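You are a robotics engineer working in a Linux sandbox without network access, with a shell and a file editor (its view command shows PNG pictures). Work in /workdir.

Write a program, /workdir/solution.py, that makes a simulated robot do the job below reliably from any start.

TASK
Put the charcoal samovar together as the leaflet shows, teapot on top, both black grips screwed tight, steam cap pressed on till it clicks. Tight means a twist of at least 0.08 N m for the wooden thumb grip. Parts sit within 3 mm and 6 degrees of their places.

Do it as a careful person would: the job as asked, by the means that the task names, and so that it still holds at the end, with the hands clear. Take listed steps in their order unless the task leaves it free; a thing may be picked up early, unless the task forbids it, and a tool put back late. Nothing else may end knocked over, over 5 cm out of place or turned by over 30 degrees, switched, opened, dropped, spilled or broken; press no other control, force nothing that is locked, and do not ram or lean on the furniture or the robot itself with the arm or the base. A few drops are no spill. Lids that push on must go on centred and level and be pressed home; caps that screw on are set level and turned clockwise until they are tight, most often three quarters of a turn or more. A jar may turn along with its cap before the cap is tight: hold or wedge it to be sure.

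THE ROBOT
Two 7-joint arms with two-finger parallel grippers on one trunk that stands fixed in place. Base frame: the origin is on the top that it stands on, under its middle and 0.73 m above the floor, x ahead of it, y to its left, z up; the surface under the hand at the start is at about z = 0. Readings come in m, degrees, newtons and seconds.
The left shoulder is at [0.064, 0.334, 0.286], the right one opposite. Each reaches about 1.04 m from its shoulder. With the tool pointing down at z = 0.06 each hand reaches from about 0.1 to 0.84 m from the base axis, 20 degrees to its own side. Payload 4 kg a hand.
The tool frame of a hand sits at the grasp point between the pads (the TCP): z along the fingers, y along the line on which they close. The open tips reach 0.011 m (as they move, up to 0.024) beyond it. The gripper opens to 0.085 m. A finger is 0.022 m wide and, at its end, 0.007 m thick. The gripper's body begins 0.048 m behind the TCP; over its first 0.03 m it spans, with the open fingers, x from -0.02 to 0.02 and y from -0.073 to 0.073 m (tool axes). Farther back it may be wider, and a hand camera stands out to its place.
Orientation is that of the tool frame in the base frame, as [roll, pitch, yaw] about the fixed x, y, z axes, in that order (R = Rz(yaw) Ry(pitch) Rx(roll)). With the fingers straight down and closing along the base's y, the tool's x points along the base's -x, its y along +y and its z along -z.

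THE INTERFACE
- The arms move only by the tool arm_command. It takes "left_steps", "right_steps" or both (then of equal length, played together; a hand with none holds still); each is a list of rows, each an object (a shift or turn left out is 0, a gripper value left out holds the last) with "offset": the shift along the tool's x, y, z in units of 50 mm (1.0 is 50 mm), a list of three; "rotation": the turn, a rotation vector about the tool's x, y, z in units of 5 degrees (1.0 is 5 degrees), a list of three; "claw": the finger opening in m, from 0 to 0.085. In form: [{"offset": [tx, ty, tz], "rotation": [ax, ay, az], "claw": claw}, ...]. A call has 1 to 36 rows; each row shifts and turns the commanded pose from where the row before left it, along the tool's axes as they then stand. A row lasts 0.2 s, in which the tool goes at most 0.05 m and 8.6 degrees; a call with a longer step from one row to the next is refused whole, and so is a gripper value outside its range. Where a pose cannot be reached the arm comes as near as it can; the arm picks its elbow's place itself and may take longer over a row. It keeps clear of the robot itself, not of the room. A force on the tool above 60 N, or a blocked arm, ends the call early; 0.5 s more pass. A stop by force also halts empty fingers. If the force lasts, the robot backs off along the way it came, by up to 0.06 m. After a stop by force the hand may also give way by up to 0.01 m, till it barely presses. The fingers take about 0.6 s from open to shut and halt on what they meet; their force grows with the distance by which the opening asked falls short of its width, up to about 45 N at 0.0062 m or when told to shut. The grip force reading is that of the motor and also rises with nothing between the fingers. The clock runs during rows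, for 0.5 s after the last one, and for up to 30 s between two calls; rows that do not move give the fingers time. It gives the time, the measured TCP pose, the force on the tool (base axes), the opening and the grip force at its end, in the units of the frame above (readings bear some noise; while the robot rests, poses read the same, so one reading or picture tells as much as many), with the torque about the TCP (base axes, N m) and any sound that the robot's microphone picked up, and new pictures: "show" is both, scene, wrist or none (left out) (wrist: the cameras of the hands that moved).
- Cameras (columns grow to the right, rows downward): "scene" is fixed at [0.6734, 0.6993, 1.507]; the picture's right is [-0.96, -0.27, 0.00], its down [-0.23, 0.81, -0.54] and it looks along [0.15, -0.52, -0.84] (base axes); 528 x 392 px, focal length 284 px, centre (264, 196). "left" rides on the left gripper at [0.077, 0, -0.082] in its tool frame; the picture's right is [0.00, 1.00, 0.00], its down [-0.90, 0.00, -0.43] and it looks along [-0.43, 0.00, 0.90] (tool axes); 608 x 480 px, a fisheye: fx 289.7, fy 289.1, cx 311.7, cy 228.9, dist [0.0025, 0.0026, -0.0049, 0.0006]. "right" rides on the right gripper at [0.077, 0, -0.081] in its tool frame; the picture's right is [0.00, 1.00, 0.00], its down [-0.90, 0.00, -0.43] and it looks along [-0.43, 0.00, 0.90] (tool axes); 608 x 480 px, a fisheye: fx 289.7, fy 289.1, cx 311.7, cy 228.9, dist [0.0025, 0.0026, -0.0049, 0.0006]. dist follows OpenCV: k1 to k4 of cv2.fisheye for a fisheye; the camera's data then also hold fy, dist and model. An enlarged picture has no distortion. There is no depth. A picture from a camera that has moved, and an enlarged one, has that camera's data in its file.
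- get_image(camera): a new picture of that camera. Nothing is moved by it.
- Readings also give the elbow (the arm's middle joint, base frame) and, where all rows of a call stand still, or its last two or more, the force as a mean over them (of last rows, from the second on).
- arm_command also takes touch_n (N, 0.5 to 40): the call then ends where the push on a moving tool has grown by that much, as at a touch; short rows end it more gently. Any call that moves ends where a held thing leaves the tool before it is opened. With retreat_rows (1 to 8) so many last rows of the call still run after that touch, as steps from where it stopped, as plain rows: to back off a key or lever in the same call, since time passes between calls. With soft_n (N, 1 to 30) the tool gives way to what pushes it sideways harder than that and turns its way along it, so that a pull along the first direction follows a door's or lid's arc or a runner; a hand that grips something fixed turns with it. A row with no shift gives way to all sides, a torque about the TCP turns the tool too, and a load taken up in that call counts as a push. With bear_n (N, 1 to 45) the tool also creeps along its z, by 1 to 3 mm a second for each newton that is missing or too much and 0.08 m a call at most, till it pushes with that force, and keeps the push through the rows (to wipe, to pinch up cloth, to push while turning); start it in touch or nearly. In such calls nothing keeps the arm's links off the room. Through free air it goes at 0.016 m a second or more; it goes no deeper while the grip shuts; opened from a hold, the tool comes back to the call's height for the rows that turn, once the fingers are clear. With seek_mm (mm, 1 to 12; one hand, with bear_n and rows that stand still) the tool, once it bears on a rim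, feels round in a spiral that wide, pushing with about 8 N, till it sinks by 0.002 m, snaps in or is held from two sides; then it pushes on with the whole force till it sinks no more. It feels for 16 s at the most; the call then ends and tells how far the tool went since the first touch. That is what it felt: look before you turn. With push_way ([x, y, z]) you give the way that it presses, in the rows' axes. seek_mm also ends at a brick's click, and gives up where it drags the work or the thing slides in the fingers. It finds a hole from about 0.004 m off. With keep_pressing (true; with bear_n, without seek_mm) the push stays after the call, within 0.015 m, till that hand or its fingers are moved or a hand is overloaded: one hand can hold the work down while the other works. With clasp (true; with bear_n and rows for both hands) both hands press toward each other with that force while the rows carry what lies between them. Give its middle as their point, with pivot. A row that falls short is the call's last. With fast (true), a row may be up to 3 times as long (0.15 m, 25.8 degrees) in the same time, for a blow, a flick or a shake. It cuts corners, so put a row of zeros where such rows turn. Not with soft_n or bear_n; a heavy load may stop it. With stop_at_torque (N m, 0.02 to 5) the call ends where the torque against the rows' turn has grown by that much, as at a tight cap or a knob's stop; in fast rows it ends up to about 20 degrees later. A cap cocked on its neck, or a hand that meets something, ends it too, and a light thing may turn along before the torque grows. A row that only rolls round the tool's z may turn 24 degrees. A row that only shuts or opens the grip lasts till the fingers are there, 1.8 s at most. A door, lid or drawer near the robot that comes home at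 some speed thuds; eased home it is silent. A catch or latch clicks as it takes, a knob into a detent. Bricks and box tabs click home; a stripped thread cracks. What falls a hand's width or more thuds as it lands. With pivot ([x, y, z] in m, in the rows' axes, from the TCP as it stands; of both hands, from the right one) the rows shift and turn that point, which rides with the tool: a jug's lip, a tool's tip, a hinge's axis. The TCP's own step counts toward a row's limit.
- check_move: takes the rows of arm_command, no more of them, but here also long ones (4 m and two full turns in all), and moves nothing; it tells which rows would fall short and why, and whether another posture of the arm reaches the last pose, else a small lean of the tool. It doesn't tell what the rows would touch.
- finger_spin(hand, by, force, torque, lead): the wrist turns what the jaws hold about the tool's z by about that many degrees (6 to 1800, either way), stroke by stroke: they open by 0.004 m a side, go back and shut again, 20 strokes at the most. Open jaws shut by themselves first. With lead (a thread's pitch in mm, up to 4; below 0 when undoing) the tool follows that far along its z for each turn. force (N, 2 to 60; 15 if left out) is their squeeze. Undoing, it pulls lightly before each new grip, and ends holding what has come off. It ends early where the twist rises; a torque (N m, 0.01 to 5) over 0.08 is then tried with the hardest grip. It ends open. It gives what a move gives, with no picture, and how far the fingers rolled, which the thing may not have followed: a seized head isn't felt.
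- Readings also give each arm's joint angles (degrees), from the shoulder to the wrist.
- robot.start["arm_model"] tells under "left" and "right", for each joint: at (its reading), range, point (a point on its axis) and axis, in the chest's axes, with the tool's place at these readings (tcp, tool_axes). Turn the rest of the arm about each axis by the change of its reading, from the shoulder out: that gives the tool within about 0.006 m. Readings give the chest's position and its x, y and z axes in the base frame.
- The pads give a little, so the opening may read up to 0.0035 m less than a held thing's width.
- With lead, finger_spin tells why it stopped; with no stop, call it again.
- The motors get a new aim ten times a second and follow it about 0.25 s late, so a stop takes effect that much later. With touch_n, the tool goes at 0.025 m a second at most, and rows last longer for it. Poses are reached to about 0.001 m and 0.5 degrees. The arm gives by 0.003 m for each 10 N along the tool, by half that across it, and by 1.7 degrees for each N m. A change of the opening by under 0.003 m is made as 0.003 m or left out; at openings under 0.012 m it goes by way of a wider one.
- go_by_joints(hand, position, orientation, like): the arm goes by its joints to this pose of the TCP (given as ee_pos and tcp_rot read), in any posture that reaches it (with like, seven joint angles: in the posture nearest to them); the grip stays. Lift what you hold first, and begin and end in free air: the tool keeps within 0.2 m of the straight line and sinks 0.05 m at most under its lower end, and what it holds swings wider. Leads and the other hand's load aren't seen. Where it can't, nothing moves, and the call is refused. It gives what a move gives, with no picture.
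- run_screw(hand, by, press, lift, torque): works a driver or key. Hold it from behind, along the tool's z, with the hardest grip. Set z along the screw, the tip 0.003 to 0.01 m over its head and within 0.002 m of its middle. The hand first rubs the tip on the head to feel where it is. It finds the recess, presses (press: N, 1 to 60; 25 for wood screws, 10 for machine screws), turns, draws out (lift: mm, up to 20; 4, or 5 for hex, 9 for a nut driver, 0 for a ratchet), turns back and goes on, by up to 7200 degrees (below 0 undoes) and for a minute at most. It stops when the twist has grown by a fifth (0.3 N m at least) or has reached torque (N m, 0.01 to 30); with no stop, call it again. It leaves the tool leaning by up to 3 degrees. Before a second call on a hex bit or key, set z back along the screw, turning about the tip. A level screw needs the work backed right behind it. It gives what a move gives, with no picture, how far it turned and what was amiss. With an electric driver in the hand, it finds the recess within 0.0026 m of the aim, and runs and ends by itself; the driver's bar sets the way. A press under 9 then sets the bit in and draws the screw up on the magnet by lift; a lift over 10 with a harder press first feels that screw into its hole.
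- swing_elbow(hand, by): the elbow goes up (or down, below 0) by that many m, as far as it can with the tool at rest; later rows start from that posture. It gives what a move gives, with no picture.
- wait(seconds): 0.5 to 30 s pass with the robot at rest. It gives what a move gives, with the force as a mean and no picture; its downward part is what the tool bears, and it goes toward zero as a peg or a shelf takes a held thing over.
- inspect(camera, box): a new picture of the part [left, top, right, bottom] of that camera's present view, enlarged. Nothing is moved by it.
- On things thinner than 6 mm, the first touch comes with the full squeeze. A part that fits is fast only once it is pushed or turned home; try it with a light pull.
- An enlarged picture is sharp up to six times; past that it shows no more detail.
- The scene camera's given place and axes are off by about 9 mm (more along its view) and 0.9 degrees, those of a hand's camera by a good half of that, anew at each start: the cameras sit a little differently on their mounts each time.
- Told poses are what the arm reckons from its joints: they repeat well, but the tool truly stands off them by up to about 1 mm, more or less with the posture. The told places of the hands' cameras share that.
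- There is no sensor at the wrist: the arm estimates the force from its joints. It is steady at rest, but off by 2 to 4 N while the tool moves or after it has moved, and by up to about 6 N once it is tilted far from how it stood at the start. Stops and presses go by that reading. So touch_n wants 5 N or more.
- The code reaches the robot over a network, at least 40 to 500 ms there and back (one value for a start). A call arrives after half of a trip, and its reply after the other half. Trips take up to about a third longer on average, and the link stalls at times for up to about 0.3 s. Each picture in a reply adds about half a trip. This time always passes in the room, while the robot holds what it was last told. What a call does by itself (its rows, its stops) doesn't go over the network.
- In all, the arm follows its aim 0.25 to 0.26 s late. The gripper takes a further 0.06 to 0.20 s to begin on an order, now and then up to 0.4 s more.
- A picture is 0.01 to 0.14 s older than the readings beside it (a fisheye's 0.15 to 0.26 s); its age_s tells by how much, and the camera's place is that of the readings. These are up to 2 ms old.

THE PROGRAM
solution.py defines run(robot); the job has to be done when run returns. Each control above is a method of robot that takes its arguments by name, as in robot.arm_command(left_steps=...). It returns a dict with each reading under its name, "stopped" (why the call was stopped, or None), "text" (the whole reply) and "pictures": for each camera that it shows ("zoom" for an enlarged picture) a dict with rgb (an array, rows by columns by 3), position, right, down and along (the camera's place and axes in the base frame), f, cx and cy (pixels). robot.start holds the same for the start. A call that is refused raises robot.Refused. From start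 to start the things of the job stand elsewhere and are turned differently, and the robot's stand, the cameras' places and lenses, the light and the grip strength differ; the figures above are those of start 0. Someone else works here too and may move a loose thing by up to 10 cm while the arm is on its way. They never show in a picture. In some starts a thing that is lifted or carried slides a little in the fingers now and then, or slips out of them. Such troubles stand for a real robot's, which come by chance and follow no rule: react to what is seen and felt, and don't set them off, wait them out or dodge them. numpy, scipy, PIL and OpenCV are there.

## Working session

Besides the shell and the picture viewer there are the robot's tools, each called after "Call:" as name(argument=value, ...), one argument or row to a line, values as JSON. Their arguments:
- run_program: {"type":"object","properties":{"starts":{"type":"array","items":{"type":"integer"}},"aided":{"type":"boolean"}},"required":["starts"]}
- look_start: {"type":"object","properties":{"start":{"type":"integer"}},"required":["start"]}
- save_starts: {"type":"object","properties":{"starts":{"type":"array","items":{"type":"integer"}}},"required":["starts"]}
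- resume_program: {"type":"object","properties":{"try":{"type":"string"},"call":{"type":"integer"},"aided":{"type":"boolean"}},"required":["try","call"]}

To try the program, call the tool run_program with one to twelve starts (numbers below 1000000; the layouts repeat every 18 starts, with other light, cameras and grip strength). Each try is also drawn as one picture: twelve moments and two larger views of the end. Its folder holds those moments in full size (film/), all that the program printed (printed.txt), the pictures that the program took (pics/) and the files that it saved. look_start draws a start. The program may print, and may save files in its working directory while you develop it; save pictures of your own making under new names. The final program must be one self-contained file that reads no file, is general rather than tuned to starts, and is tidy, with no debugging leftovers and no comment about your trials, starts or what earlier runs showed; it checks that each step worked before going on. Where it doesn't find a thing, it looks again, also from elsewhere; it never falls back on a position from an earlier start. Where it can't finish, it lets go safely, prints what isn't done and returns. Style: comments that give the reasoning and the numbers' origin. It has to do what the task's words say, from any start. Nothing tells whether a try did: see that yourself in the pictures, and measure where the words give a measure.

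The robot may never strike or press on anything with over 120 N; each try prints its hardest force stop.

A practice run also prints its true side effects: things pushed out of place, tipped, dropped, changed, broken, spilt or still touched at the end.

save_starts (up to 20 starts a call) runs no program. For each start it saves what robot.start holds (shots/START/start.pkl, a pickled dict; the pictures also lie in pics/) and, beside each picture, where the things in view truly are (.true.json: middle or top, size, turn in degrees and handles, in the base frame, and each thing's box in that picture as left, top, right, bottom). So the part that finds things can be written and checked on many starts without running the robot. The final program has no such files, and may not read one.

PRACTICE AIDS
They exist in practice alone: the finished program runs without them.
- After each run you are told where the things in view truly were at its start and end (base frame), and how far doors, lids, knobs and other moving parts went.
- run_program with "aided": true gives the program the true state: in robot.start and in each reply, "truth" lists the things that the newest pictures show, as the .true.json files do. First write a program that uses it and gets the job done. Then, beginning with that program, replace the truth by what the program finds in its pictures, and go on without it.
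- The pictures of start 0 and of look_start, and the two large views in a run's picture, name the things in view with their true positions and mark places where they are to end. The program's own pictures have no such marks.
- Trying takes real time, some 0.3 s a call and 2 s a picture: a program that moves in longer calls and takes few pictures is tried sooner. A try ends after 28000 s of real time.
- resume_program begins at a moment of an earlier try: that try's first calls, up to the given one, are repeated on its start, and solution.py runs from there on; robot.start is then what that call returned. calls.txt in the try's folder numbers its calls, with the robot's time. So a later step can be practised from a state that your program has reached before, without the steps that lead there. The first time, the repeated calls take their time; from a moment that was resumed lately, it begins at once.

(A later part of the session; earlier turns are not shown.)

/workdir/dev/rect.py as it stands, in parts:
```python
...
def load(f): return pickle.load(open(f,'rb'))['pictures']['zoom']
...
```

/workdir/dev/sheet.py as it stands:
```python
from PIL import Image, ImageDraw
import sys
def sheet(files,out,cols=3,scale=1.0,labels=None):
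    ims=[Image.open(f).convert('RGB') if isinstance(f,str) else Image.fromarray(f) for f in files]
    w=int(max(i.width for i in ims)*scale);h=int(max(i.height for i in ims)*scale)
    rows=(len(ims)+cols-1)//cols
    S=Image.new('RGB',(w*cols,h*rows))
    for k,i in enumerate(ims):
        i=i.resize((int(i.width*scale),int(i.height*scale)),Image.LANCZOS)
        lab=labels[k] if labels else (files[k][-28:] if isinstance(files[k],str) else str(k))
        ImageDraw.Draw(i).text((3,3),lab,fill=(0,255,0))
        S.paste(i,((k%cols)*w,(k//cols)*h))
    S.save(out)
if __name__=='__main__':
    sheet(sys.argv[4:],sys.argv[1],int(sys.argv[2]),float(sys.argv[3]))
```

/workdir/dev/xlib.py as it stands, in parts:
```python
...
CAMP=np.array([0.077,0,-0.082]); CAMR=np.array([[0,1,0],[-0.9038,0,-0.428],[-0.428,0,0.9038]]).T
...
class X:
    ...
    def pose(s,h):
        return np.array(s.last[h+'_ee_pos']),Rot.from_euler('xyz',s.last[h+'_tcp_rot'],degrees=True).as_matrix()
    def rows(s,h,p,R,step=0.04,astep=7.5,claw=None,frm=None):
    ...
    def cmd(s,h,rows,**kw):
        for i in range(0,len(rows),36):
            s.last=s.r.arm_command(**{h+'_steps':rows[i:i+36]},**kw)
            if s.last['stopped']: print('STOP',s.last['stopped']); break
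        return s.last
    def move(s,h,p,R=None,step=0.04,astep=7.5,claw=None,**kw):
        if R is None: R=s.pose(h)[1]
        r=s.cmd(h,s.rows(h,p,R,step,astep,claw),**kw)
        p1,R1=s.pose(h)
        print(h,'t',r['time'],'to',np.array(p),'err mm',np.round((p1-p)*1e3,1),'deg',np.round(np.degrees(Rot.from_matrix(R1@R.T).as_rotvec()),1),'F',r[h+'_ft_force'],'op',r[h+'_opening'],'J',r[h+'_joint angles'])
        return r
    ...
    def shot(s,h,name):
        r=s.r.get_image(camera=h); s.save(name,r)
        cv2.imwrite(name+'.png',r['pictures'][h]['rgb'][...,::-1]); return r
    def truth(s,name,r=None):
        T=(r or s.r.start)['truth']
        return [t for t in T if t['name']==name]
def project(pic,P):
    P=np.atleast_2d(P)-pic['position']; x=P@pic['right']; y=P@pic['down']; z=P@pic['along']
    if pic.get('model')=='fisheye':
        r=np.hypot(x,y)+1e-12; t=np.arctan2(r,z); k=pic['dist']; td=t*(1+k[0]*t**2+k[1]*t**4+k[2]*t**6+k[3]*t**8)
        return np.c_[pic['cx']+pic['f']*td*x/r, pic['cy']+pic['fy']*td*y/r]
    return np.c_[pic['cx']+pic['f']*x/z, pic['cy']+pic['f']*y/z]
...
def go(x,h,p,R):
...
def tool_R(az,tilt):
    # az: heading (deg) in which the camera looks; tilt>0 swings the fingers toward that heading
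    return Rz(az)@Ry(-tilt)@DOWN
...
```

View /workdir/viz/a.png

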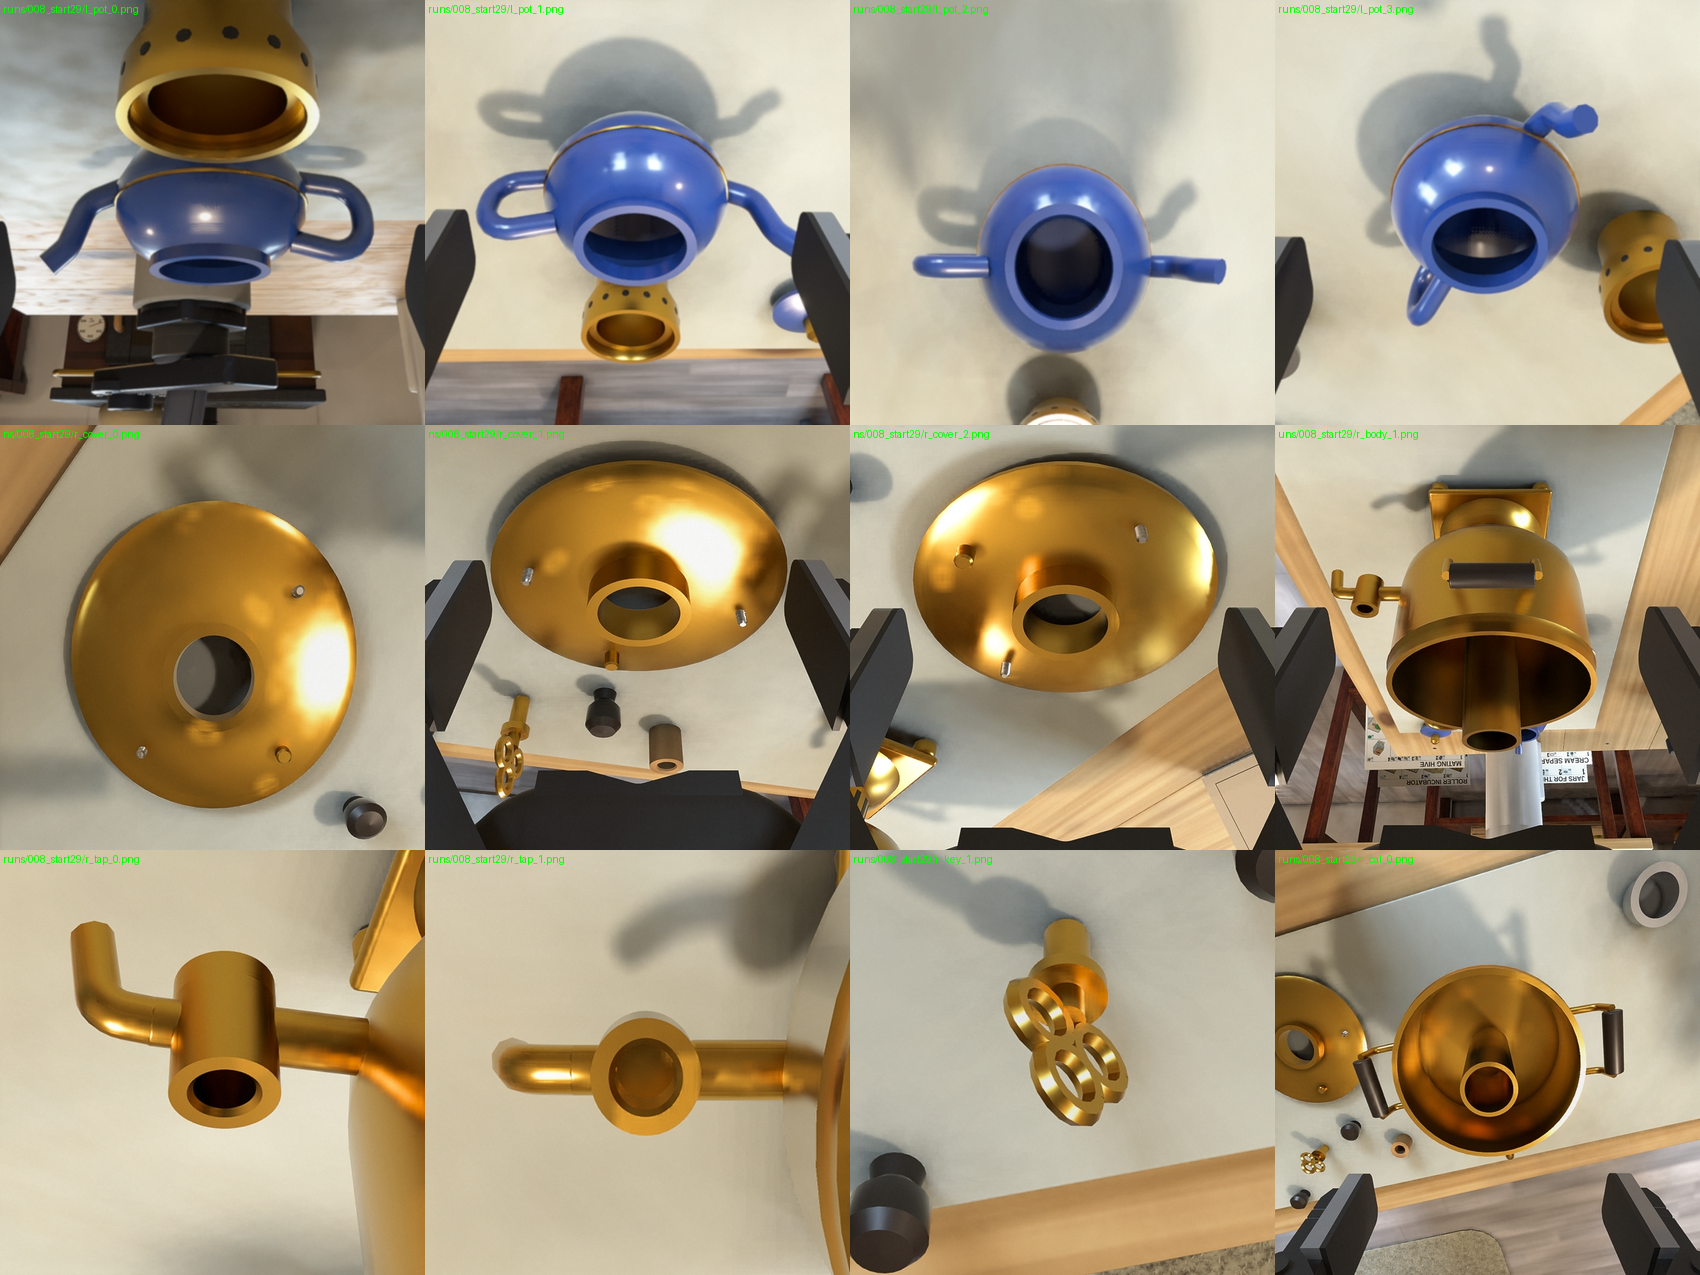

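```bash
cd /workdir && export OMP_NUM_THREADS=1 && python -c "
import pickle,numpy as np
s=pickle.load(open('shots/0/start.pkl','rb'))
print([k for k in s])
for h in ('left','right'):
    for k,v in s['arm_model'][h].items(): print(h,k,v)
print(s['text'][:1500])
for n in range(18):
    if n==14: continue
    s=pickle.load(open('shots/%d/start.pkl'%n,'rb')); print(n,s['left_joint angles'],s['right_joint angles'],s['left_tcp_rot'],s['right_tcp_rot'])
" ; python dev/sheet.py viz/a.png 5 0.56 runs/007_start11/own_*.png runs/005_start0/z_{cap,grip,damper,lid,inf,crown}_0.png runs/006_start11/g0_20.png runs/006_start11/g90_20.png runs/007_start11/s1_{cap,grip,cover,crown,key}.png
```

```text
['stopped', 'text', 'time', 'left_ee_pos', 'left_tcp_rot', 'left_ft_force', 'left_ft_torque', 'left_opening', 'left_gripper_force', 'left_joint angles', 'left_elbow', 'right_ee_pos', 'right_tcp_rot', 'right_ft_force', 'right_ft_torque', 'right_opening', 'right_gripper_force', 'right_joint angles', 'right_elbow', 'chest position', 'chest axes', 'pictures', 'arm_model']
left at [45.23, 11.38, 8.49, 71.5, -1.72, 97.37, 142.87]
left range [[-175.0, 175.0], [-126.0, 126.0], [-175.0, 175.0], [2.0, 145.0], [-175.0, 175.0], [-117.0, 117.0], [-175.0, 175.0]]
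left point [[0.06, 0.33, -0.1283], [0.0638, 0.3338, 0.0], [0.0976, 0.3088, 0.2063], [0.123, 0.2742, 0.4123], [0.284, 0.1444, 0.4384], [0.3677, 0.0808, 0.4518], [0.3673, 0.0808, 0.2843]]
left axis [[0.0, 0.0, -1.0], [0.7099, 0.7043, 0.0], [0.139, -0.1401, 0.9803], [0.6002, 0.7993, 0.0291], [0.7911, -0.5986, 0.1261], [0.6035, 0.7974, -0.0006], [-0.0022, 0.0008, -1.0]]
left slides [False, False, False, False, False, False, False]
left tcp [0.367, 0.081, 0.1423]
left tool_axes [[-1.0, -0.0001, 0.0022], [-0.0001, 1.0, 0.0008], [-0.0022, 0.0008, -1.0]]
right at [121.4, -37.62, 63.2, 95.43, 33.59, 101.4, 123.7]
right range [[-175.0, 175.0], [-126.0, 126.0], [-175.0, 175.0], [2.0, 145.0], [-175.0, 175.0], [-117.0, 117.0], [-175.0, 175.0]]
right point [[0.06, -0.33, -0.1283], [0.0646, -0.3272, 0.0], [0.1369, -0.4335, 0.1667], [0.199, -0.5408, 0.3368], [0.3075, -0.3684, 0.3817], [0.3648, -0.2819, 0.4028], [0.3644, -0.2813, 0.2354]]
right axis [[0.0, 0.0, 1.0], [-0.8536, -0.521, 0.0], [-0.318, 0.5211, -0.7921], [-0.7531, 0.3686, 0.5449], [-0.5432, -0.8157, -0.199], [-0.8327, 0.5538, 0.0032], [0.0019, -0.0028, 1.0]]
right slides [False, False, False, False, False, False, False]
right tcp [0.3641, -0.2809, 0.0933]
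right tool_axes [[-1.0, -0.0013, 0.0019], [-0.0013, 1.0, 0.0028], [-0.0019, 0.0028, -1.0]]
time: 0.0
left_ee_pos: [0.3667, 0.0809, 0.4281]
left_tcp_rot: [180.0, -0.1, 180.0]
left_ft_force: [0.0, 0.0, 0.0]
left_ft_torque: [0.0, 0.0, 0.0]
left_opening: 0.0851
left_gripper_force: 0.1
left_joint angles: [45.2, 11.4, 8.5, 71.5, -1.7, 97.4, 142.9]
left_elbow: [0.1228, 0.2741, 0.6979]
right_ee_pos: [0.3642, -0.2809, 0.3792]
right_tcp_rot: [179.8, -0.1, -179.9]
right_ft_force: [0.0, 0.0, 0.0]
right_ft_torque: [0.0, 0.0, 0.0]
right_opening: 0.0851
right_gripper_force: 0.1
right_joint angles: [121.4, -37.6, 63.2, 95.4, 33.6, 101.4, 123.7]
right_elbow: [0.1991, -0.5409, 0.623]
chest position: [0.0, 0.0001, 0.2859]
chest axes: [[1.0, 0.0004, 0.0], [-0.0004, 1.0, 0.0], [0.0, 0.0, 1.0]]
0 [45.2, 11.4, 8.5, 71.5, -1.7, 97.4, 142.9] [121.4, -37.6, 63.2, 95.4, 33.6, 101.4, 123.7] [180.0, -0.1, 180.0] [179.8, -0.1, -179.9]
1 [13.4, 8.2, -26.0, 80.8, 3.6, 91.8, 140.9] [-14.9, 12.0, -42.0, 90.5, 8.1, 80.5, 152.1] [-180.0, 0.0, -180.0] [-180.0, 0.1, 180.0]
2 [37.5, 12.0, -2.3, 70.4, 0.5, 97.7, 140.4] [125.3, -40.5, 66.8, 101.5, 36.9, 95.7, 119.6] [-180.0, 0.0, -180.0] [180.0, 0.0, 180.0]
3 [-6.3, 14.2, -37.6, 83.0, 8.6, 85.7, 149.0] [-47.7, 20.0, -86.0, 87.0, 19.9, 91.4, 142.5] [180.0, 0.0, -180.0] [-180.0, 0.0, 180.0]
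4 [21.9, 10.5, -19.4, 82.6, 3.5, 87.5, 138.8] [90.2, -14.3, 50.0, 94.2, 11.0, 94.9, 139.9] [-180.0, 0.0, -180.0] [179.9, 0.1, -179.9]
5 [4.1, 18.4, -31.9, 82.4, 9.7, 82.0, 144.2] [-44.9, 32.8, -84.5, 85.1, 32.6, 91.0, 142.2] [180.0, 0.0, 179.8] [179.9, 0.0, 180.0]
6 [-1.0, 22.2, -42.8, 82.2, 15.0, 81.4, 138.1] [120.3, -21.2, 82.3, 92.7, 21.0, 90.1, 141.6] [180.0, 0.0, -180.0] [179.9, 0.1, -180.0]
7 [26.1, 10.6, -14.8, 75.5, 2.7, 94.2, 139.4] [-35.9, 18.0, -72.0, 87.9, 17.1, 86.4, 143.6] [-179.9, 0.0, -179.8] [179.9, 0.1, -180.0]
8 [7.5, 19.4, -29.6, 79.5, 9.5, 83.6, 143.1] [-40.0, 4.3, 11.5, 84.0, -0.9, 91.8, -128.5] [180.0, 0.0, -179.9] [-180.0, 0.0, 180.0]
9 [24.1, 13.1, -20.1, 81.8, 4.5, 85.8, 136.0] [26.9, -1.8, -0.7, 93.2, 0.0, 88.7, 152.3] [180.0, 0.0, 180.0] [-180.0, 0.0, 179.9]
10 [41.8, 12.6, 2.4, 75.2, -0.5, 92.1, 140.5] [-45.6, 21.0, -86.0, 86.0, 21.0, 92.2, 140.9] [180.0, 0.0, 180.0] [180.0, 0.1, -179.9]
11 [17.0, 10.0, -23.8, 87.1, 4.0, 83.8, 139.1] [123.6, -39.6, 67.3, 102.4, 36.1, 94.3, 121.0] [180.0, 0.0, -180.0] [180.0, 0.0, -180.0]
12 [36.7, 11.5, -2.8, 77.4, 0.6, 91.3, 140.4] [90.3, -15.4, 48.9, 92.2, 11.6, 97.9, 139.1] [179.9, -0.1, -179.9] [180.0, 0.0, -179.9]
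13 [3.6, 17.8, -32.3, 79.3, 9.5, 85.6, 144.6] [-34.1, 21.4, -75.5, 86.5, 20.7, 88.1, 138.9] [-180.0, 0.0, -179.9] [-179.9, 0.0, -180.0]
15 [4.0, 21.5, -36.2, 81.5, 12.7, 81.1, 139.7] [-40.2, 16.0, -72.8, 89.3, 15.3, 85.9, 146.9] [179.9, 0.0, -180.0] [180.0, 0.0, 180.0]
16 [14.6, 4.7, -20.1, 80.8, 1.6, 94.8, 145.5] [-32.6, 21.0, -72.7, 88.2, 19.9, 85.5, 139.6] [180.0, 0.0, 180.0] [179.9, 0.0, -179.8]
17 [24.4, 9.8, -15.7, 73.8, 2.7, 96.8, 140.4] [129.7, -29.3, 82.7, 97.5, 29.2, 86.9, 130.4] [180.0, 0.0, -180.0] [179.9, 0.2, -179.9]
```

View /workdir/viz/a.png

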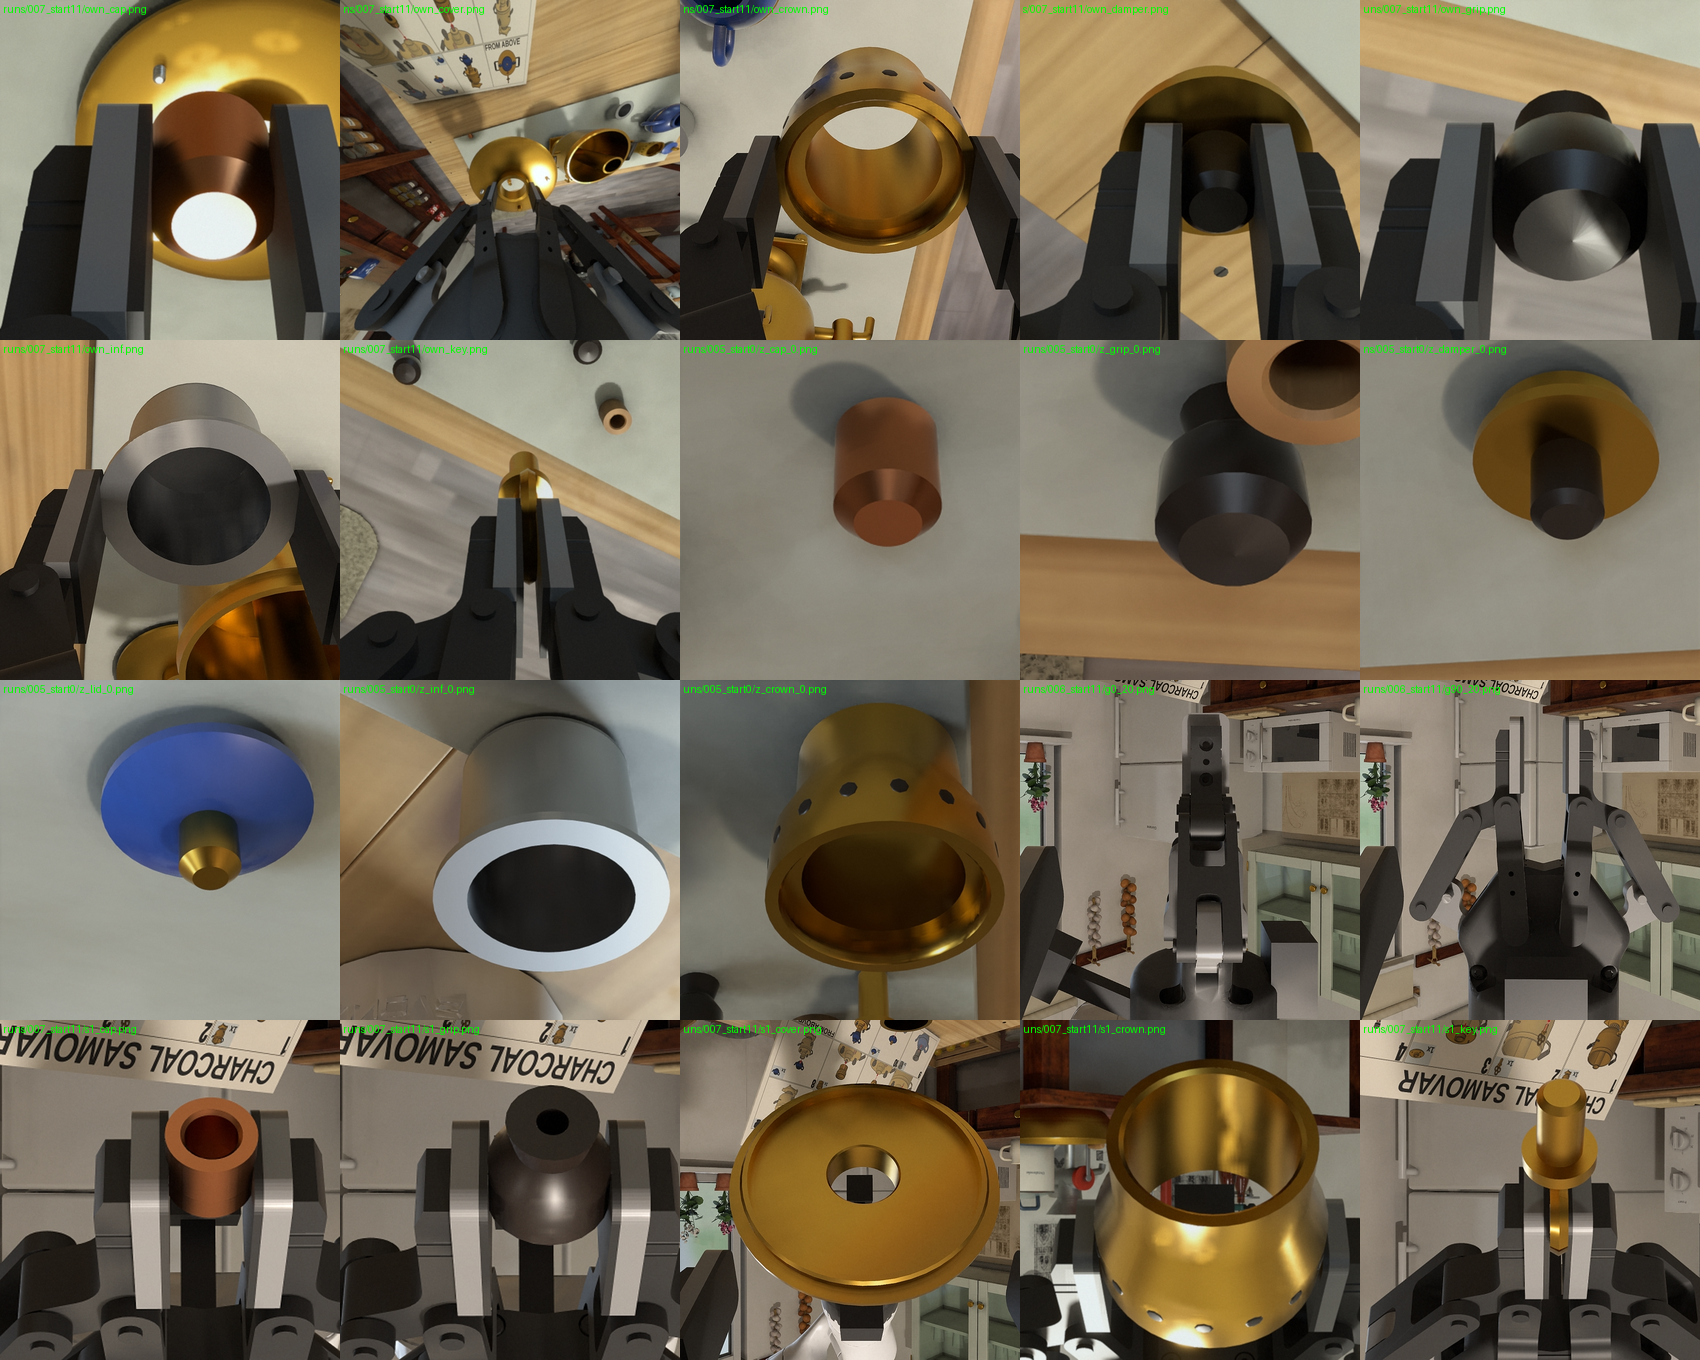

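```bash
cd /workdir && cat > dev/e2.py <<'EOF'
def run(robot):
    x=X(robot)
    for h,sg in (('left',1),('right',-1)):
        p=np.array([0.44,0.51*sg,0.37]); R=tool_R(180+25*sg,0)
        p0,R0=x.pose(h); x.move(h,[0.44,0.40*sg,0.38],R0)
        try:
            x.last=r=robot.go_by_joints(hand=h,position=p.tolist(),orientation=Rot.from_matrix(R).as_euler('xyz',degrees=True).tolist(),like=[-25,15,0,80,0,85,0])
            print(h,r['time'],r[h+'_joint angles'],r['stopped'])
        except robot.Refused as e: print('REF',e)
        x.shot(h,h+'_home')
    h='right'
    for tgt,RR in (([0.6,-0.2,0.1],tool_R(200,0)),([0.95,-0.2,0.1],tool_R(200,0)),([0.12,0.27,0.05],tool_R(250,0)),([0.16,-0.30,0.05],tool_R(180,30))):
        r=robot.check_move(right_steps=x.rows(h,tgt,RR,0.2,40))
        print({k:v for k,v in r.items() if k not in('pictures','truth')})
    for tgt,az in (([0.6,-0.2,0.3],200),([0.6,-0.2,0.3],300),([0.3,-0.1,0.3],330),([0.33,-0.3,0.35],200),([0.7,-0.3,0.15],100),([0.44,-0.51,0.37],155)):
        R=tool_R(az,0); s=''
        for k in range(3):
            x.cmd(h,x.rows(h,tgt,R)+[{}]*2); p1,R1=x.pose(h)
            s+=' %s %s'%(np.round((p1-tgt)*1e3,1),np.round(np.degrees(Rot.from_matrix(R1@R.T).as_rotvec()),1))
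        print(s,x.last['right_joint angles'],x.last['right_ft_force'])
    print(x.last['text'])
    x.move('left',[0.44,0.40,0.38],tool_R(90,30)); x.shot('left','left_out')
    x.move('right',[0.6,-0.25,0.36],tool_R(245,10)); x.shot('right','right_leaf')
EOF
cat dev/xlib.py dev/e2.py > solution.py
```

```text
(no output)
```

Call:
run_program(
  starts=[0,8],
  aided=true,
)

```text
start 0: the program ran to its end; ended at 70 s after 32 calls; force stops 0; side effects: none; picture: runs/009_start0/film.png
truly, at the start (base frame, m): charcoal samovar middle [0.456, -0.102, 0.112], turned 135.0 degrees; tap key middle [0.663, -0.082, 0.042], turned -48.0 degrees; ring cover middle [0.615, -0.321, 0.025], turned -44.0 degrees; chimney damper middle [0.732, -0.212, 0.025], turned -117.0 degrees; teapot crown middle [0.595, 0.001, 0.035], turned -75.0 degrees; brewing teapot middle [0.218, -0.003, 0.045], turned 83.0 degrees; leaf infuser middle [0.187, 0.269, 0.031], turned -49.0 degrees; teapot cover middle [0.367, 0.19, 0.027], turned -37.0 degrees; wooden thumb grip middle [0.617, -0.129, 0.025], turned -60.0 degrees; wooden thumb grip middle [0.7, -0.109, 0.025], turned -17.0 degrees; steam cap middle [0.67, -0.2, 0.021], turned -177.0 degrees; samovar leaflet middle [0.35, -0.463, 0.133], turned 147.0 degrees; samovar board middle [0.48, -0.078, 0.018], turned 135.0 degrees
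truly, at the end (base frame, m): charcoal samovar middle [0.456, -0.102, 0.112], turned 135.0 degrees; tap key middle [0.663, -0.082, 0.042], turned -48.0 degrees; ring cover middle [0.615, -0.321, 0.025], turned -44.0 degrees; chimney damper middle [0.732, -0.212, 0.025], turned -117.0 degrees; teapot crown middle [0.595, 0.001, 0.035], turned -75.0 degrees; brewing teapot middle [0.218, -0.003, 0.045], turned 83.0 degrees; leaf infuser middle [0.187, 0.269, 0.031], turned -49.0 degrees; teapot cover middle [0.367, 0.19, 0.027], turned -37.0 degrees; wooden thumb grip middle [0.617, -0.129, 0.025], turned -60.0 degrees; wooden thumb grip middle [0.7, -0.109, 0.025], turned -17.0 degrees; steam cap middle [0.67, -0.2, 0.021], turned -177.0 degrees; samovar board middle [0.48, -0.078, 0.018], turned 135.0 degrees; samovar leaflet middle [0.35, -0.463, 0.133], turned 147.0 degrees
 short: row 5 (row 5: the arm would meet the robot's body; short by 0.039 m and 4.0 degrees; no clear posture reaches the last pose from here)", 'right hand would fall short': "row 5 (row 5: the arm would meet the robot's body; short by 0.039 m and 4.0 degrees; no clear posture reaches the last pose from here)"}
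{'stopped': None, 'text': 'every row is in reach', 'every row is in reach': ''}
 [0.1 1.1 0. ] [ 0.1 -0.2 -0.1] [ 0.6 -0.3  0.2] [ 0.1 -0.2 -0.1] [-0.6 -0.6  0.2] [-0.   0.3 -0.1] [7.1, 36.0, -13.1, 58.1, 7.6, 86.9, 1.7] [0.7, 0.5, -1.5]
 [0.3 0.3 0. ] [ 0.1 -0.1  0.1] [0.3 0.3 0.1] [ 0.1 -0.1  0.1] [-0.6  0.2  0.3] [ 0.1 -0.1  0.1] [-2.7, 39.1, -35.9, 58.1, 21.7, 88.5, 93.0] [0.5, 0.1, 0.2]
 [-0.2 -0.4  1.1] [-0.3  0.2 -0.1] [ 0.5  0.  -0.2] [ 0.2  0.3 -0.1] [-0.4 -0.1 -0.2] [ 0.3 -0.1  0.4] [-3.4, 8.7, -53.2, 102.3, 7.2, 72.3, 98.8] [1.2, -1.0, -1.2]
 [-0.5  0.   1.3] [-0.  -0.2 -0.2] [ 0.5  0.2 -0.3] [-0.1  0.1  0.1] [-0.4 -0.1 -0.2] [-0.1  0.1  0.1] [-26.3, -5.4, -28.8, 102.9, -2.5, 81.9, 18.1] [0.3, 0.1, -1.6]
 [ 0.5 -0.4  0.9] [-0.  0.  0.] [-0.1  0.4 -0.2] [-0.  0.  0.] [ 0.1 -0.1  0. ] [-0.  0.  0.] [-1.5, 53.7, -10.6, 51.1, 8.8, 75.8, -87.0] [0.9, 1.3, -0.8]
 [-0.8  0.2 -0.4] [ 0.   0.1 -0.1] [0.3 0.5 0.3] [ 0.   0.1 -0.1] [-0.2 -0.5 -0.3] [ 0.1 -0.4  0. ] [-42.7, 16.1, -23.7, 77.4, 6.1, 87.5, -5.4] [1.3, -1.7, -0.3]
time: 61.4
left_ee_pos: [0.4398, 0.5094, 0.3697]
left_tcp_rot: [179.9, 0.1, 24.9]
left_ft_force: [-1.5, -0.7, -2.3]
left_mean force: [-1.49, -0.7, -2.3]
left_ft_torque: [-0.01, -0.05, 0.28]
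left_opening: 0.0851
left_gripper_force: 0.0
left_joint angles: [-26.0, 14.7, -0.7, 77.7, 0.1, 87.7, 0.4]
left_elbow: [0.1539, 0.3819, 0.6929]
right_ee_pos: [0.4398, -0.5105, 0.3697]
right_tcp_rot: [-179.7, -0.3, -25.0]
right_ft_force: [1.3, -1.7, -0.3]
right_mean force: [1.44, -1.63, -0.54]
right_ft_torque: [0.17, 0.22, -0.04]
right_opening: 0.0851
right_gripper_force: 0.0
right_joint angles: [-42.7, 16.1, -23.7, 77.4, 6.1, 87.5, -5.4]
right_elbow: [0.1399, -0.4121, 0.6911]
right joints allow a turn about the tool's z of: [180.0, -220.0]
chest position: [0.0, 0.0001, 0.2859]
chest axes: [[1.0, 0.0, 0.0], [0.0, 1.0, 0.0], [0.0, 0.0, 1.0]]
left t 65.3 to [0.44 0.4  0.38] err mm [0.3 0.5 0.7] deg [ 0.4 -0.2 -0.2] F [-1.3, 1.2, -3.2] op 0.0851 J [-5.8, 12.2, -23.2, 88.0, 33.8, 90.6, 70.2]
right t 69.7 to [ 0.6  -0.25  0.36] err mm [-0.4 -0.8 -0.1] deg [-0.2  0.1  0.1] F [1.3, -0.2, -1.0] op 0.0851 J [0.4, 43.5, -38.9, 39.8, 33.3, 110.1, 42.4]

start 8: the program ran to its end; ended at 70 s after 32 calls; force stops 0; side effects: none; picture: runs/009_start8/film.png
truly, at the start (base frame, m): charcoal samovar middle [0.429, -0.067, 0.112], turned 134.0 degrees; tap key middle [0.392, -0.283, 0.008], turned 129.0 degrees; ring cover middle [0.598, -0.215, 0.025], turned -147.0 degrees; chimney damper middle [0.796, -0.335, 0.025], turned 166.0 degrees; teapot crown middle [0.434, 0.157, 0.035], turned 45.0 degrees; brewing teapot middle [0.23, 0.012, 0.045], turned 139.0 degrees; leaf infuser middle [0.306, 0.09, 0.031], turned 36.0 degrees; teapot cover middle [0.153, 0.168, 0.027], turned 59.0 degrees; wooden thumb grip middle [0.694, -0.289, 0.025], turned -100.0 degrees; wooden thumb grip middle [0.737, -0.381, 0.025], turned 127.0 degrees; steam cap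 middle [0.63, -0.056, 0.021], turned -123.0 degrees; samovar leaflet middle [0.365, -0.49, 0.133], turned 128.0 degrees; samovar board middle [0.454, -0.044, 0.018], turned 134.0 degrees
truly, at the end (base frame, m): charcoal samovar middle [0.429, -0.067, 0.112], turned 134.0 degrees; tap key middle [0.392, -0.283, 0.008], turned 129.0 degrees; ring cover middle [0.598, -0.215, 0.025], turned -147.0 degrees; chimney damper middle [0.796, -0.335, 0.025], turned 166.0 degrees; teapot crown middle [0.434, 0.157, 0.035], turned 45.0 degrees; brewing teapot middle [0.23, 0.012, 0.045], turned 139.0 degrees; leaf infuser middle [0.306, 0.09, 0.031], turned 36.0 degrees; teapot cover middle [0.153, 0.168, 0.027], turned 59.0 degrees; wooden thumb grip middle [0.694, -0.289, 0.025], turned -100.0 degrees; wooden thumb grip middle [0.737, -0.381, 0.025], turned 127.0 degrees; steam cap middle [0.63, -0.056, 0.021], turned -123.0 degrees; samovar leaflet middle [0.365, -0.49, 0.133], turned 128.0 degrees; samovar board middle [0.454, -0.044, 0.018], turned 134.0 degrees
hort: row 5 (row 5: the arm would meet the robot's body; short by 0.038 m and 4.0 degrees; no clear posture reaches the last pose from here)", 'right hand would fall short': "row 5 (row 5: the arm would meet the robot's body; short by 0.038 m and 4.0 degrees; no clear posture reaches the last pose from here)"}
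{'stopped': None, 'text': 'every row is in reach', 'every row is in reach': ''}
 [-1.7  0.2 -2. ] [-0.4  0.2  0.2] [ 0.2 -0.3  0.5] [ 0.1 -0.4  0.1] [ 0.4 -0.3  0.4] [0.2 0.2 0.1] [6.9, 36.0, -13.3, 58.1, 7.6, 86.8, 1.9] [1.8, -0.3, 0.7]
 [0.8 0.6 0. ] [-0.1 -0.1 -0. ] [-0.2 -0.3  0.3] [-0.1 -0.  -0.1] [-0.2 -0.3  0.2] [-0.1 -0.  -0.1] [-2.6, 39.2, -35.9, 57.8, 21.9, 88.8, 92.8] [-0.1, 0.3, -1.2]
 [-0.4  0.5  0.3] [-0.2  0.1  0. ] [ 0.8 -0.8  0.3] [ 0.4  0.  -0.1] [0.  0.5 0.4] [-0.2  0.1  0. ] [-2.8, 9.3, -53.3, 101.8, 7.8, 72.9, 97.5] [0.2, 0.3, -0.4]
 [ 0.2 -0.4 -0.3] [ 0.2 -0.2  0.3] [ 0.2 -0.2 -0.4] [-0.4 -0.  -0.2] [0.4 0.8 0.7] [ 0.2 -0.2 -0.2] [-26.3, -5.5, -28.6, 102.9, -2.8, 81.8, 18.1] [1.6, -0.5, -1.2]
 [-1.6  1.6 -2.6] [0.  0.4 0.3] [0.4 0.1 0.6] [-0.1 -0.2 -0.2] [ 0.3 -0.1 -0.6] [-0.1 -0.1  0.3] [-1.4, 53.6, -10.5, 51.4, 8.8, 75.4, -86.8] [1.0, 0.0, 0.1]
 [-0.7  0.1  1.1] [-0.   0.1 -0.5] [ 0.2  0.1 -0.3] [-0.   0.1  0. ] [-0.3  0.3  0.4] [ 0.2 -0.2  0.5] [-42.6, 16.1, -23.7, 77.3, 6.1, 87.8, -4.9] [1.0, -0.1, -0.5]
time: 61.9
left_ee_pos: [0.4402, 0.5097, 0.3696]
left_tcp_rot: [-179.9, 0.0, 25.0]
left_ft_force: [-0.3, 0.8, 0.2]
left_mean force: [-0.18, 0.77, 0.22]
left_ft_torque: [-0.29, -0.1, 0.11]
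left_opening: 0.0851
left_gripper_force: 0.0
left_joint angles: [-26.5, 14.7, -1.6, 77.8, 0.5, 87.5, -0.1]
left_elbow: [0.153, 0.3819, 0.6929]
right_ee_pos: [0.4397, -0.5097, 0.3704]
right_tcp_rot: [-179.7, -0.1, -24.5]
right_ft_force: [1.0, -0.1, -0.5]
right_mean force: [1.33, 0.02, -0.29]
right_ft_torque: [-0.01, 0.02, -0.13]
right_opening: 0.0851
right_gripper_force: 0.2
right_joint angles: [-42.6, 16.1, -23.7, 77.3, 6.1, 87.8, -4.9]
right_elbow: [0.1399, -0.4119, 0.691]
right joints allow a turn about the tool's z of: [180.0, -220.0]
chest position: [-0.0, -0.0, 0.2858]
chest axes: [[1.0, 0.0, 0.0], [0.0, 1.0, 0.0], [0.0, 0.0, 1.0]]
left t 65.8 to [0.44 0.4  0.38] err mm [-0.2 -0.1  0.7] deg [-0.2  0.2 -0.1] F [-0.5, 0.0, 0.1] op 0.0851 J [-6.7, 12.3, -24.0, 87.6, 33.3, 90.9, 70.7]
right t 69.9 to [ 0.6  -0.25  0.36] err mm [ 1.  -1.3 -0.3] deg [ 0.1 -0.  -0.2] F [1.4, -0.5, -1.5] op 0.0851 J [0.4, 43.5, -38.4, 39.5, 32.8, 109.9, 42.5]
```

```bash
cd /workdir && head -c 3500 runs/009_start0/printed.txt; python dev/sheet.py viz/a.png 3 0.95 runs/009_start0/{left_home,right_home,left_out,right_leaf}.png runs/009_start8/{left_out,right_leaf}.png
```

```text
left t 3.5 to [0.44 0.4  0.38] err mm [0.8 1.  1. ] deg [-0.3 -0.1  0. ] F [-3.9, -1.6, -1.5] op 0.0851 J [-52.7, 17.9, -58.5, 80.3, 14.9, 90.2, 175.5]
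left 13.2 [-26.0, 14.7, -0.7, 77.7, 0.1, 87.7, 0.4] None
right t 15.1 to [ 0.44 -0.4   0.38] err mm [-0.4 -0.3 -0.2] deg [ 0.1  0.  -0. ] F [-0.3, 1.5, -1.3] op 0.0851 J [117.7, -44.7, 71.2, 83.5, 44.0, 107.7, 143.4]
right 23.2 [-24.6, 14.6, 1.2, 77.7, -0.1, 87.7, 0.8] None
{'stopped': None, 'text': 'every row is in reach', 'every row is in reach': ''}
{'stopped': None, 'text': 'right hand would fall short: row 3, 4 (row 3: joint 4 at its end (1 is at the shoulder); short by 0.078 m and 5.0 degrees; no clear posture reaches the last pose from here)', 'right hand would fall short': 'row 3, 4 (row 3: joint 4 at its end (1 is at the shoulder); short by 0.078 m and 5.0 degrees; no clear posture reaches the last pose from here)'}
{'stopped': None, 'text': "right hand would fall short: row 5 (row 5: the arm would meet the robot's body; short by 0.039 m and 4.0 degrees; no clear posture reaches the last pose from here)", 'right hand would fall short': "row 5 (row 5: the arm would meet the robot's body; short by 0.039 m and 4.0 degrees; no clear posture reaches the last pose from here)"}
{'stopped': None, 'text': 'every row is in reach', 'every row is in reach': ''}
 [0.1 1.1 0. ] [ 0.1 -0.2 -0.1] [ 0.6 -0.3  0.2] [ 0.1 -0.2 -0.1] [-0.6 -0.6  0.2] [-0.   0.3 -0.1] [7.1, 36.0, -13.1, 58.1, 7.6, 86.9, 1.7] [0.7, 0.5, -1.5]
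 [0.3 0.3 0. ] [ 0.1 -0.1  0.1] [0.3 0.3 0.1] [ 0.1 -0.1  0.1] [-0.6  0.2  0.3] [ 0.1 -0.1  0.1] [-2.7, 39.1, -35.9, 58.1, 21.7, 88.5, 93.0] [0.5, 0.1, 0.2]
 [-0.2 -0.4  1.1] [-0.3  0.2 -0.1] [ 0.5  0.  -0.2] [ 0.2  0.3 -0.1] [-0.4 -0.1 -0.2] [ 0.3 -0.1  0.4] [-3.4, 8.7, -53.2, 102.3, 7.2, 72.3, 98.8] [1.2, -1.0, -1.2]
 [-0.5  0.   1.3] [-0.  -0.2 -0.2] [ 0.5  0.2 -0.3] [-0.1  0.1  0.1] [-0.4 -0.1 -0.2] [-0.1  0.1  0.1] [-26.3, -5.4, -28.8, 102.9, -2.5, 81.9, 18.1] [0.3, 0.1, -1.6]
 [ 0.5 -0.4  0.9] [-0.  0.  0.] [-0.1  0.4 -0.2] [-0.  0.  0.] [ 0.1 -0.1  0. ] [-0.  0.  0.] [-1.5, 53.7, -10.6, 51.1, 8.8, 75.8, -87.0] [0.9, 1.3, -0.8]
 [-0.8  0.2 -0.4] [ 0.   0.1 -0.1] [0.3 0.5 0.3] [ 0.   0.1 -0.1] [-0.2 -0.5 -0.3] [ 0.1 -0.4  0. ] [-42.7, 16.1, -23.7, 77.4, 6.1, 87.5, -5.4] [1.3, -1.7, -0.3]
time: 61.4
left_ee_pos: [0.4398, 0.5094, 0.3697]
left_tcp_rot: [179.9, 0.1, 24.9]
left_ft_force: [-1.5, -0.7, -2.3]
left_mean force: [-1.49, -0.7, -2.3]
left_ft_torque: [-0.01, -0.05, 0.28]
left_opening: 0.0851
left_gripper_force: 0.0
left_joint angles: [-26.0, 14.7, -0.7, 77.7, 0.1, 87.7, 0.4]
left_elbow: [0.1539, 0.3819, 0.6929]
right_ee_pos: [0.4398, -0.5105, 0.3697]
right_tcp_rot: [-179.7, -0.3, -25.0]
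right_ft_force: [1.3, -1.7, -0.3]
right_mean force: [1.44, -1.63, -0.54]
right_ft_torque: [0.17, 0.22, -0.04]
right_opening: 0.0851
right_gripper_force: 0.0
right_joint angles: [-42.7, 16.1, -23.7, 77.4, 6.1, 87.5, -5.4]
right_elbow: [0.1399, -0.4121, 0.6911]
right joints allow a turn about the tool's z of: [180.0, -220.0]
chest position: [0.0, 0.0001, 0.2859]
chest axes: [[1.0, 0.0, 0.0], [0.0, 1.0, 0.0], [0.0, 0.0, 1.0]]
left t 65.3 to [0.44 0.4  0.38] err mm [0.3 0.5 0.7] deg [ 0.4 -0.2 -0.2] F [-1.3, 1.2, -3.2] op 0.0851 J [-5.8, 12.2, -23.2, 88.0, 33.8, 90.6, 70.2]
right t 69.7 to [ 0.6  -0.25  0.36] err mm [-0.4 -0.8 -0.1] deg [-0.2  0.1  0.1] F [1.3, -0.2, -1.0] op 0.0851 J [0.4, 43.5, -38.9, 39.8, 33.3, 110.1, 42.4]
```

View /workdir/viz/a.png

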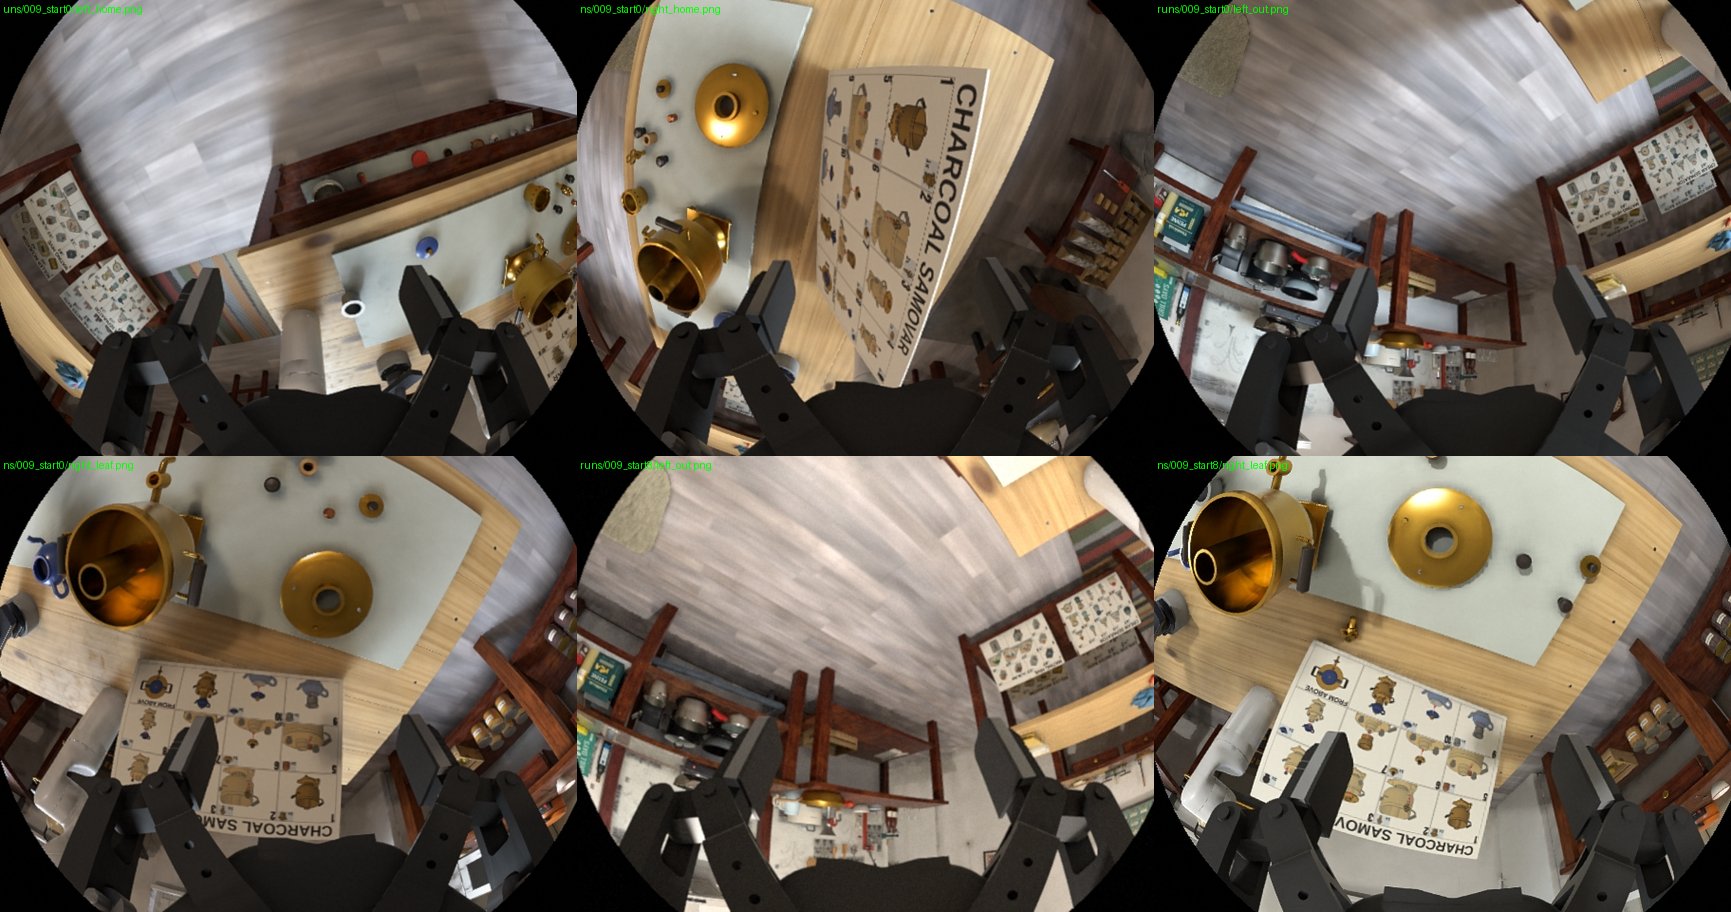

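```bash
cd /workdir && cat > dev/e3.py <<'EOF'
def run(robot):
    x=X(robot); h='right'
    B=np.array(x.truth('charcoal samovar')[0]['centre']); a=np.radians(x.truth('charcoal samovar')[0]['yaw']-90); A=B*[1,1,0]-0.03*np.array([np.cos(a),np.sin(a),0])
    x.move('left',[0.44,0.40,0.38])
    R=tool_R(200,0); p=A+[0,0,0.36]
    go(x,h,p,R); x.move(h,p-[0,0,0.1],R); p=p-[0,0,0.1]
    rng=np.random.default_rng(1); c=np.zeros(3); out=[]
    for k in range(14):
        d=rng.uniform(-1,1,3)*(0.003 if k<8 else 0.015)-c; c=c+d
        x.cmd(h,[{'offset':(R.T@d/0.05/2).tolist()}]*2+[{}]*2)
        pic=dict(robot.start['pictures'][h]); pic['position']=p+c+R@CAMP; pic['right'],pic['down'],pic['along']=(R@CAMR).T
        u=project(pic,A+[0,0,0.2])[0]; r=robot.inspect(camera=h,box=[int(u[0]-130),int(u[1]-130),int(u[0]+130),int(u[1]+130)])
        out.append((c.copy(),x.pose(h),r['pictures']['zoom']))
    pickle.dump((A,out),open('t.pkl','wb'))
EOF
cat dev/xlib.py dev/e3.py > solution.py
```

```text
(no output)
```

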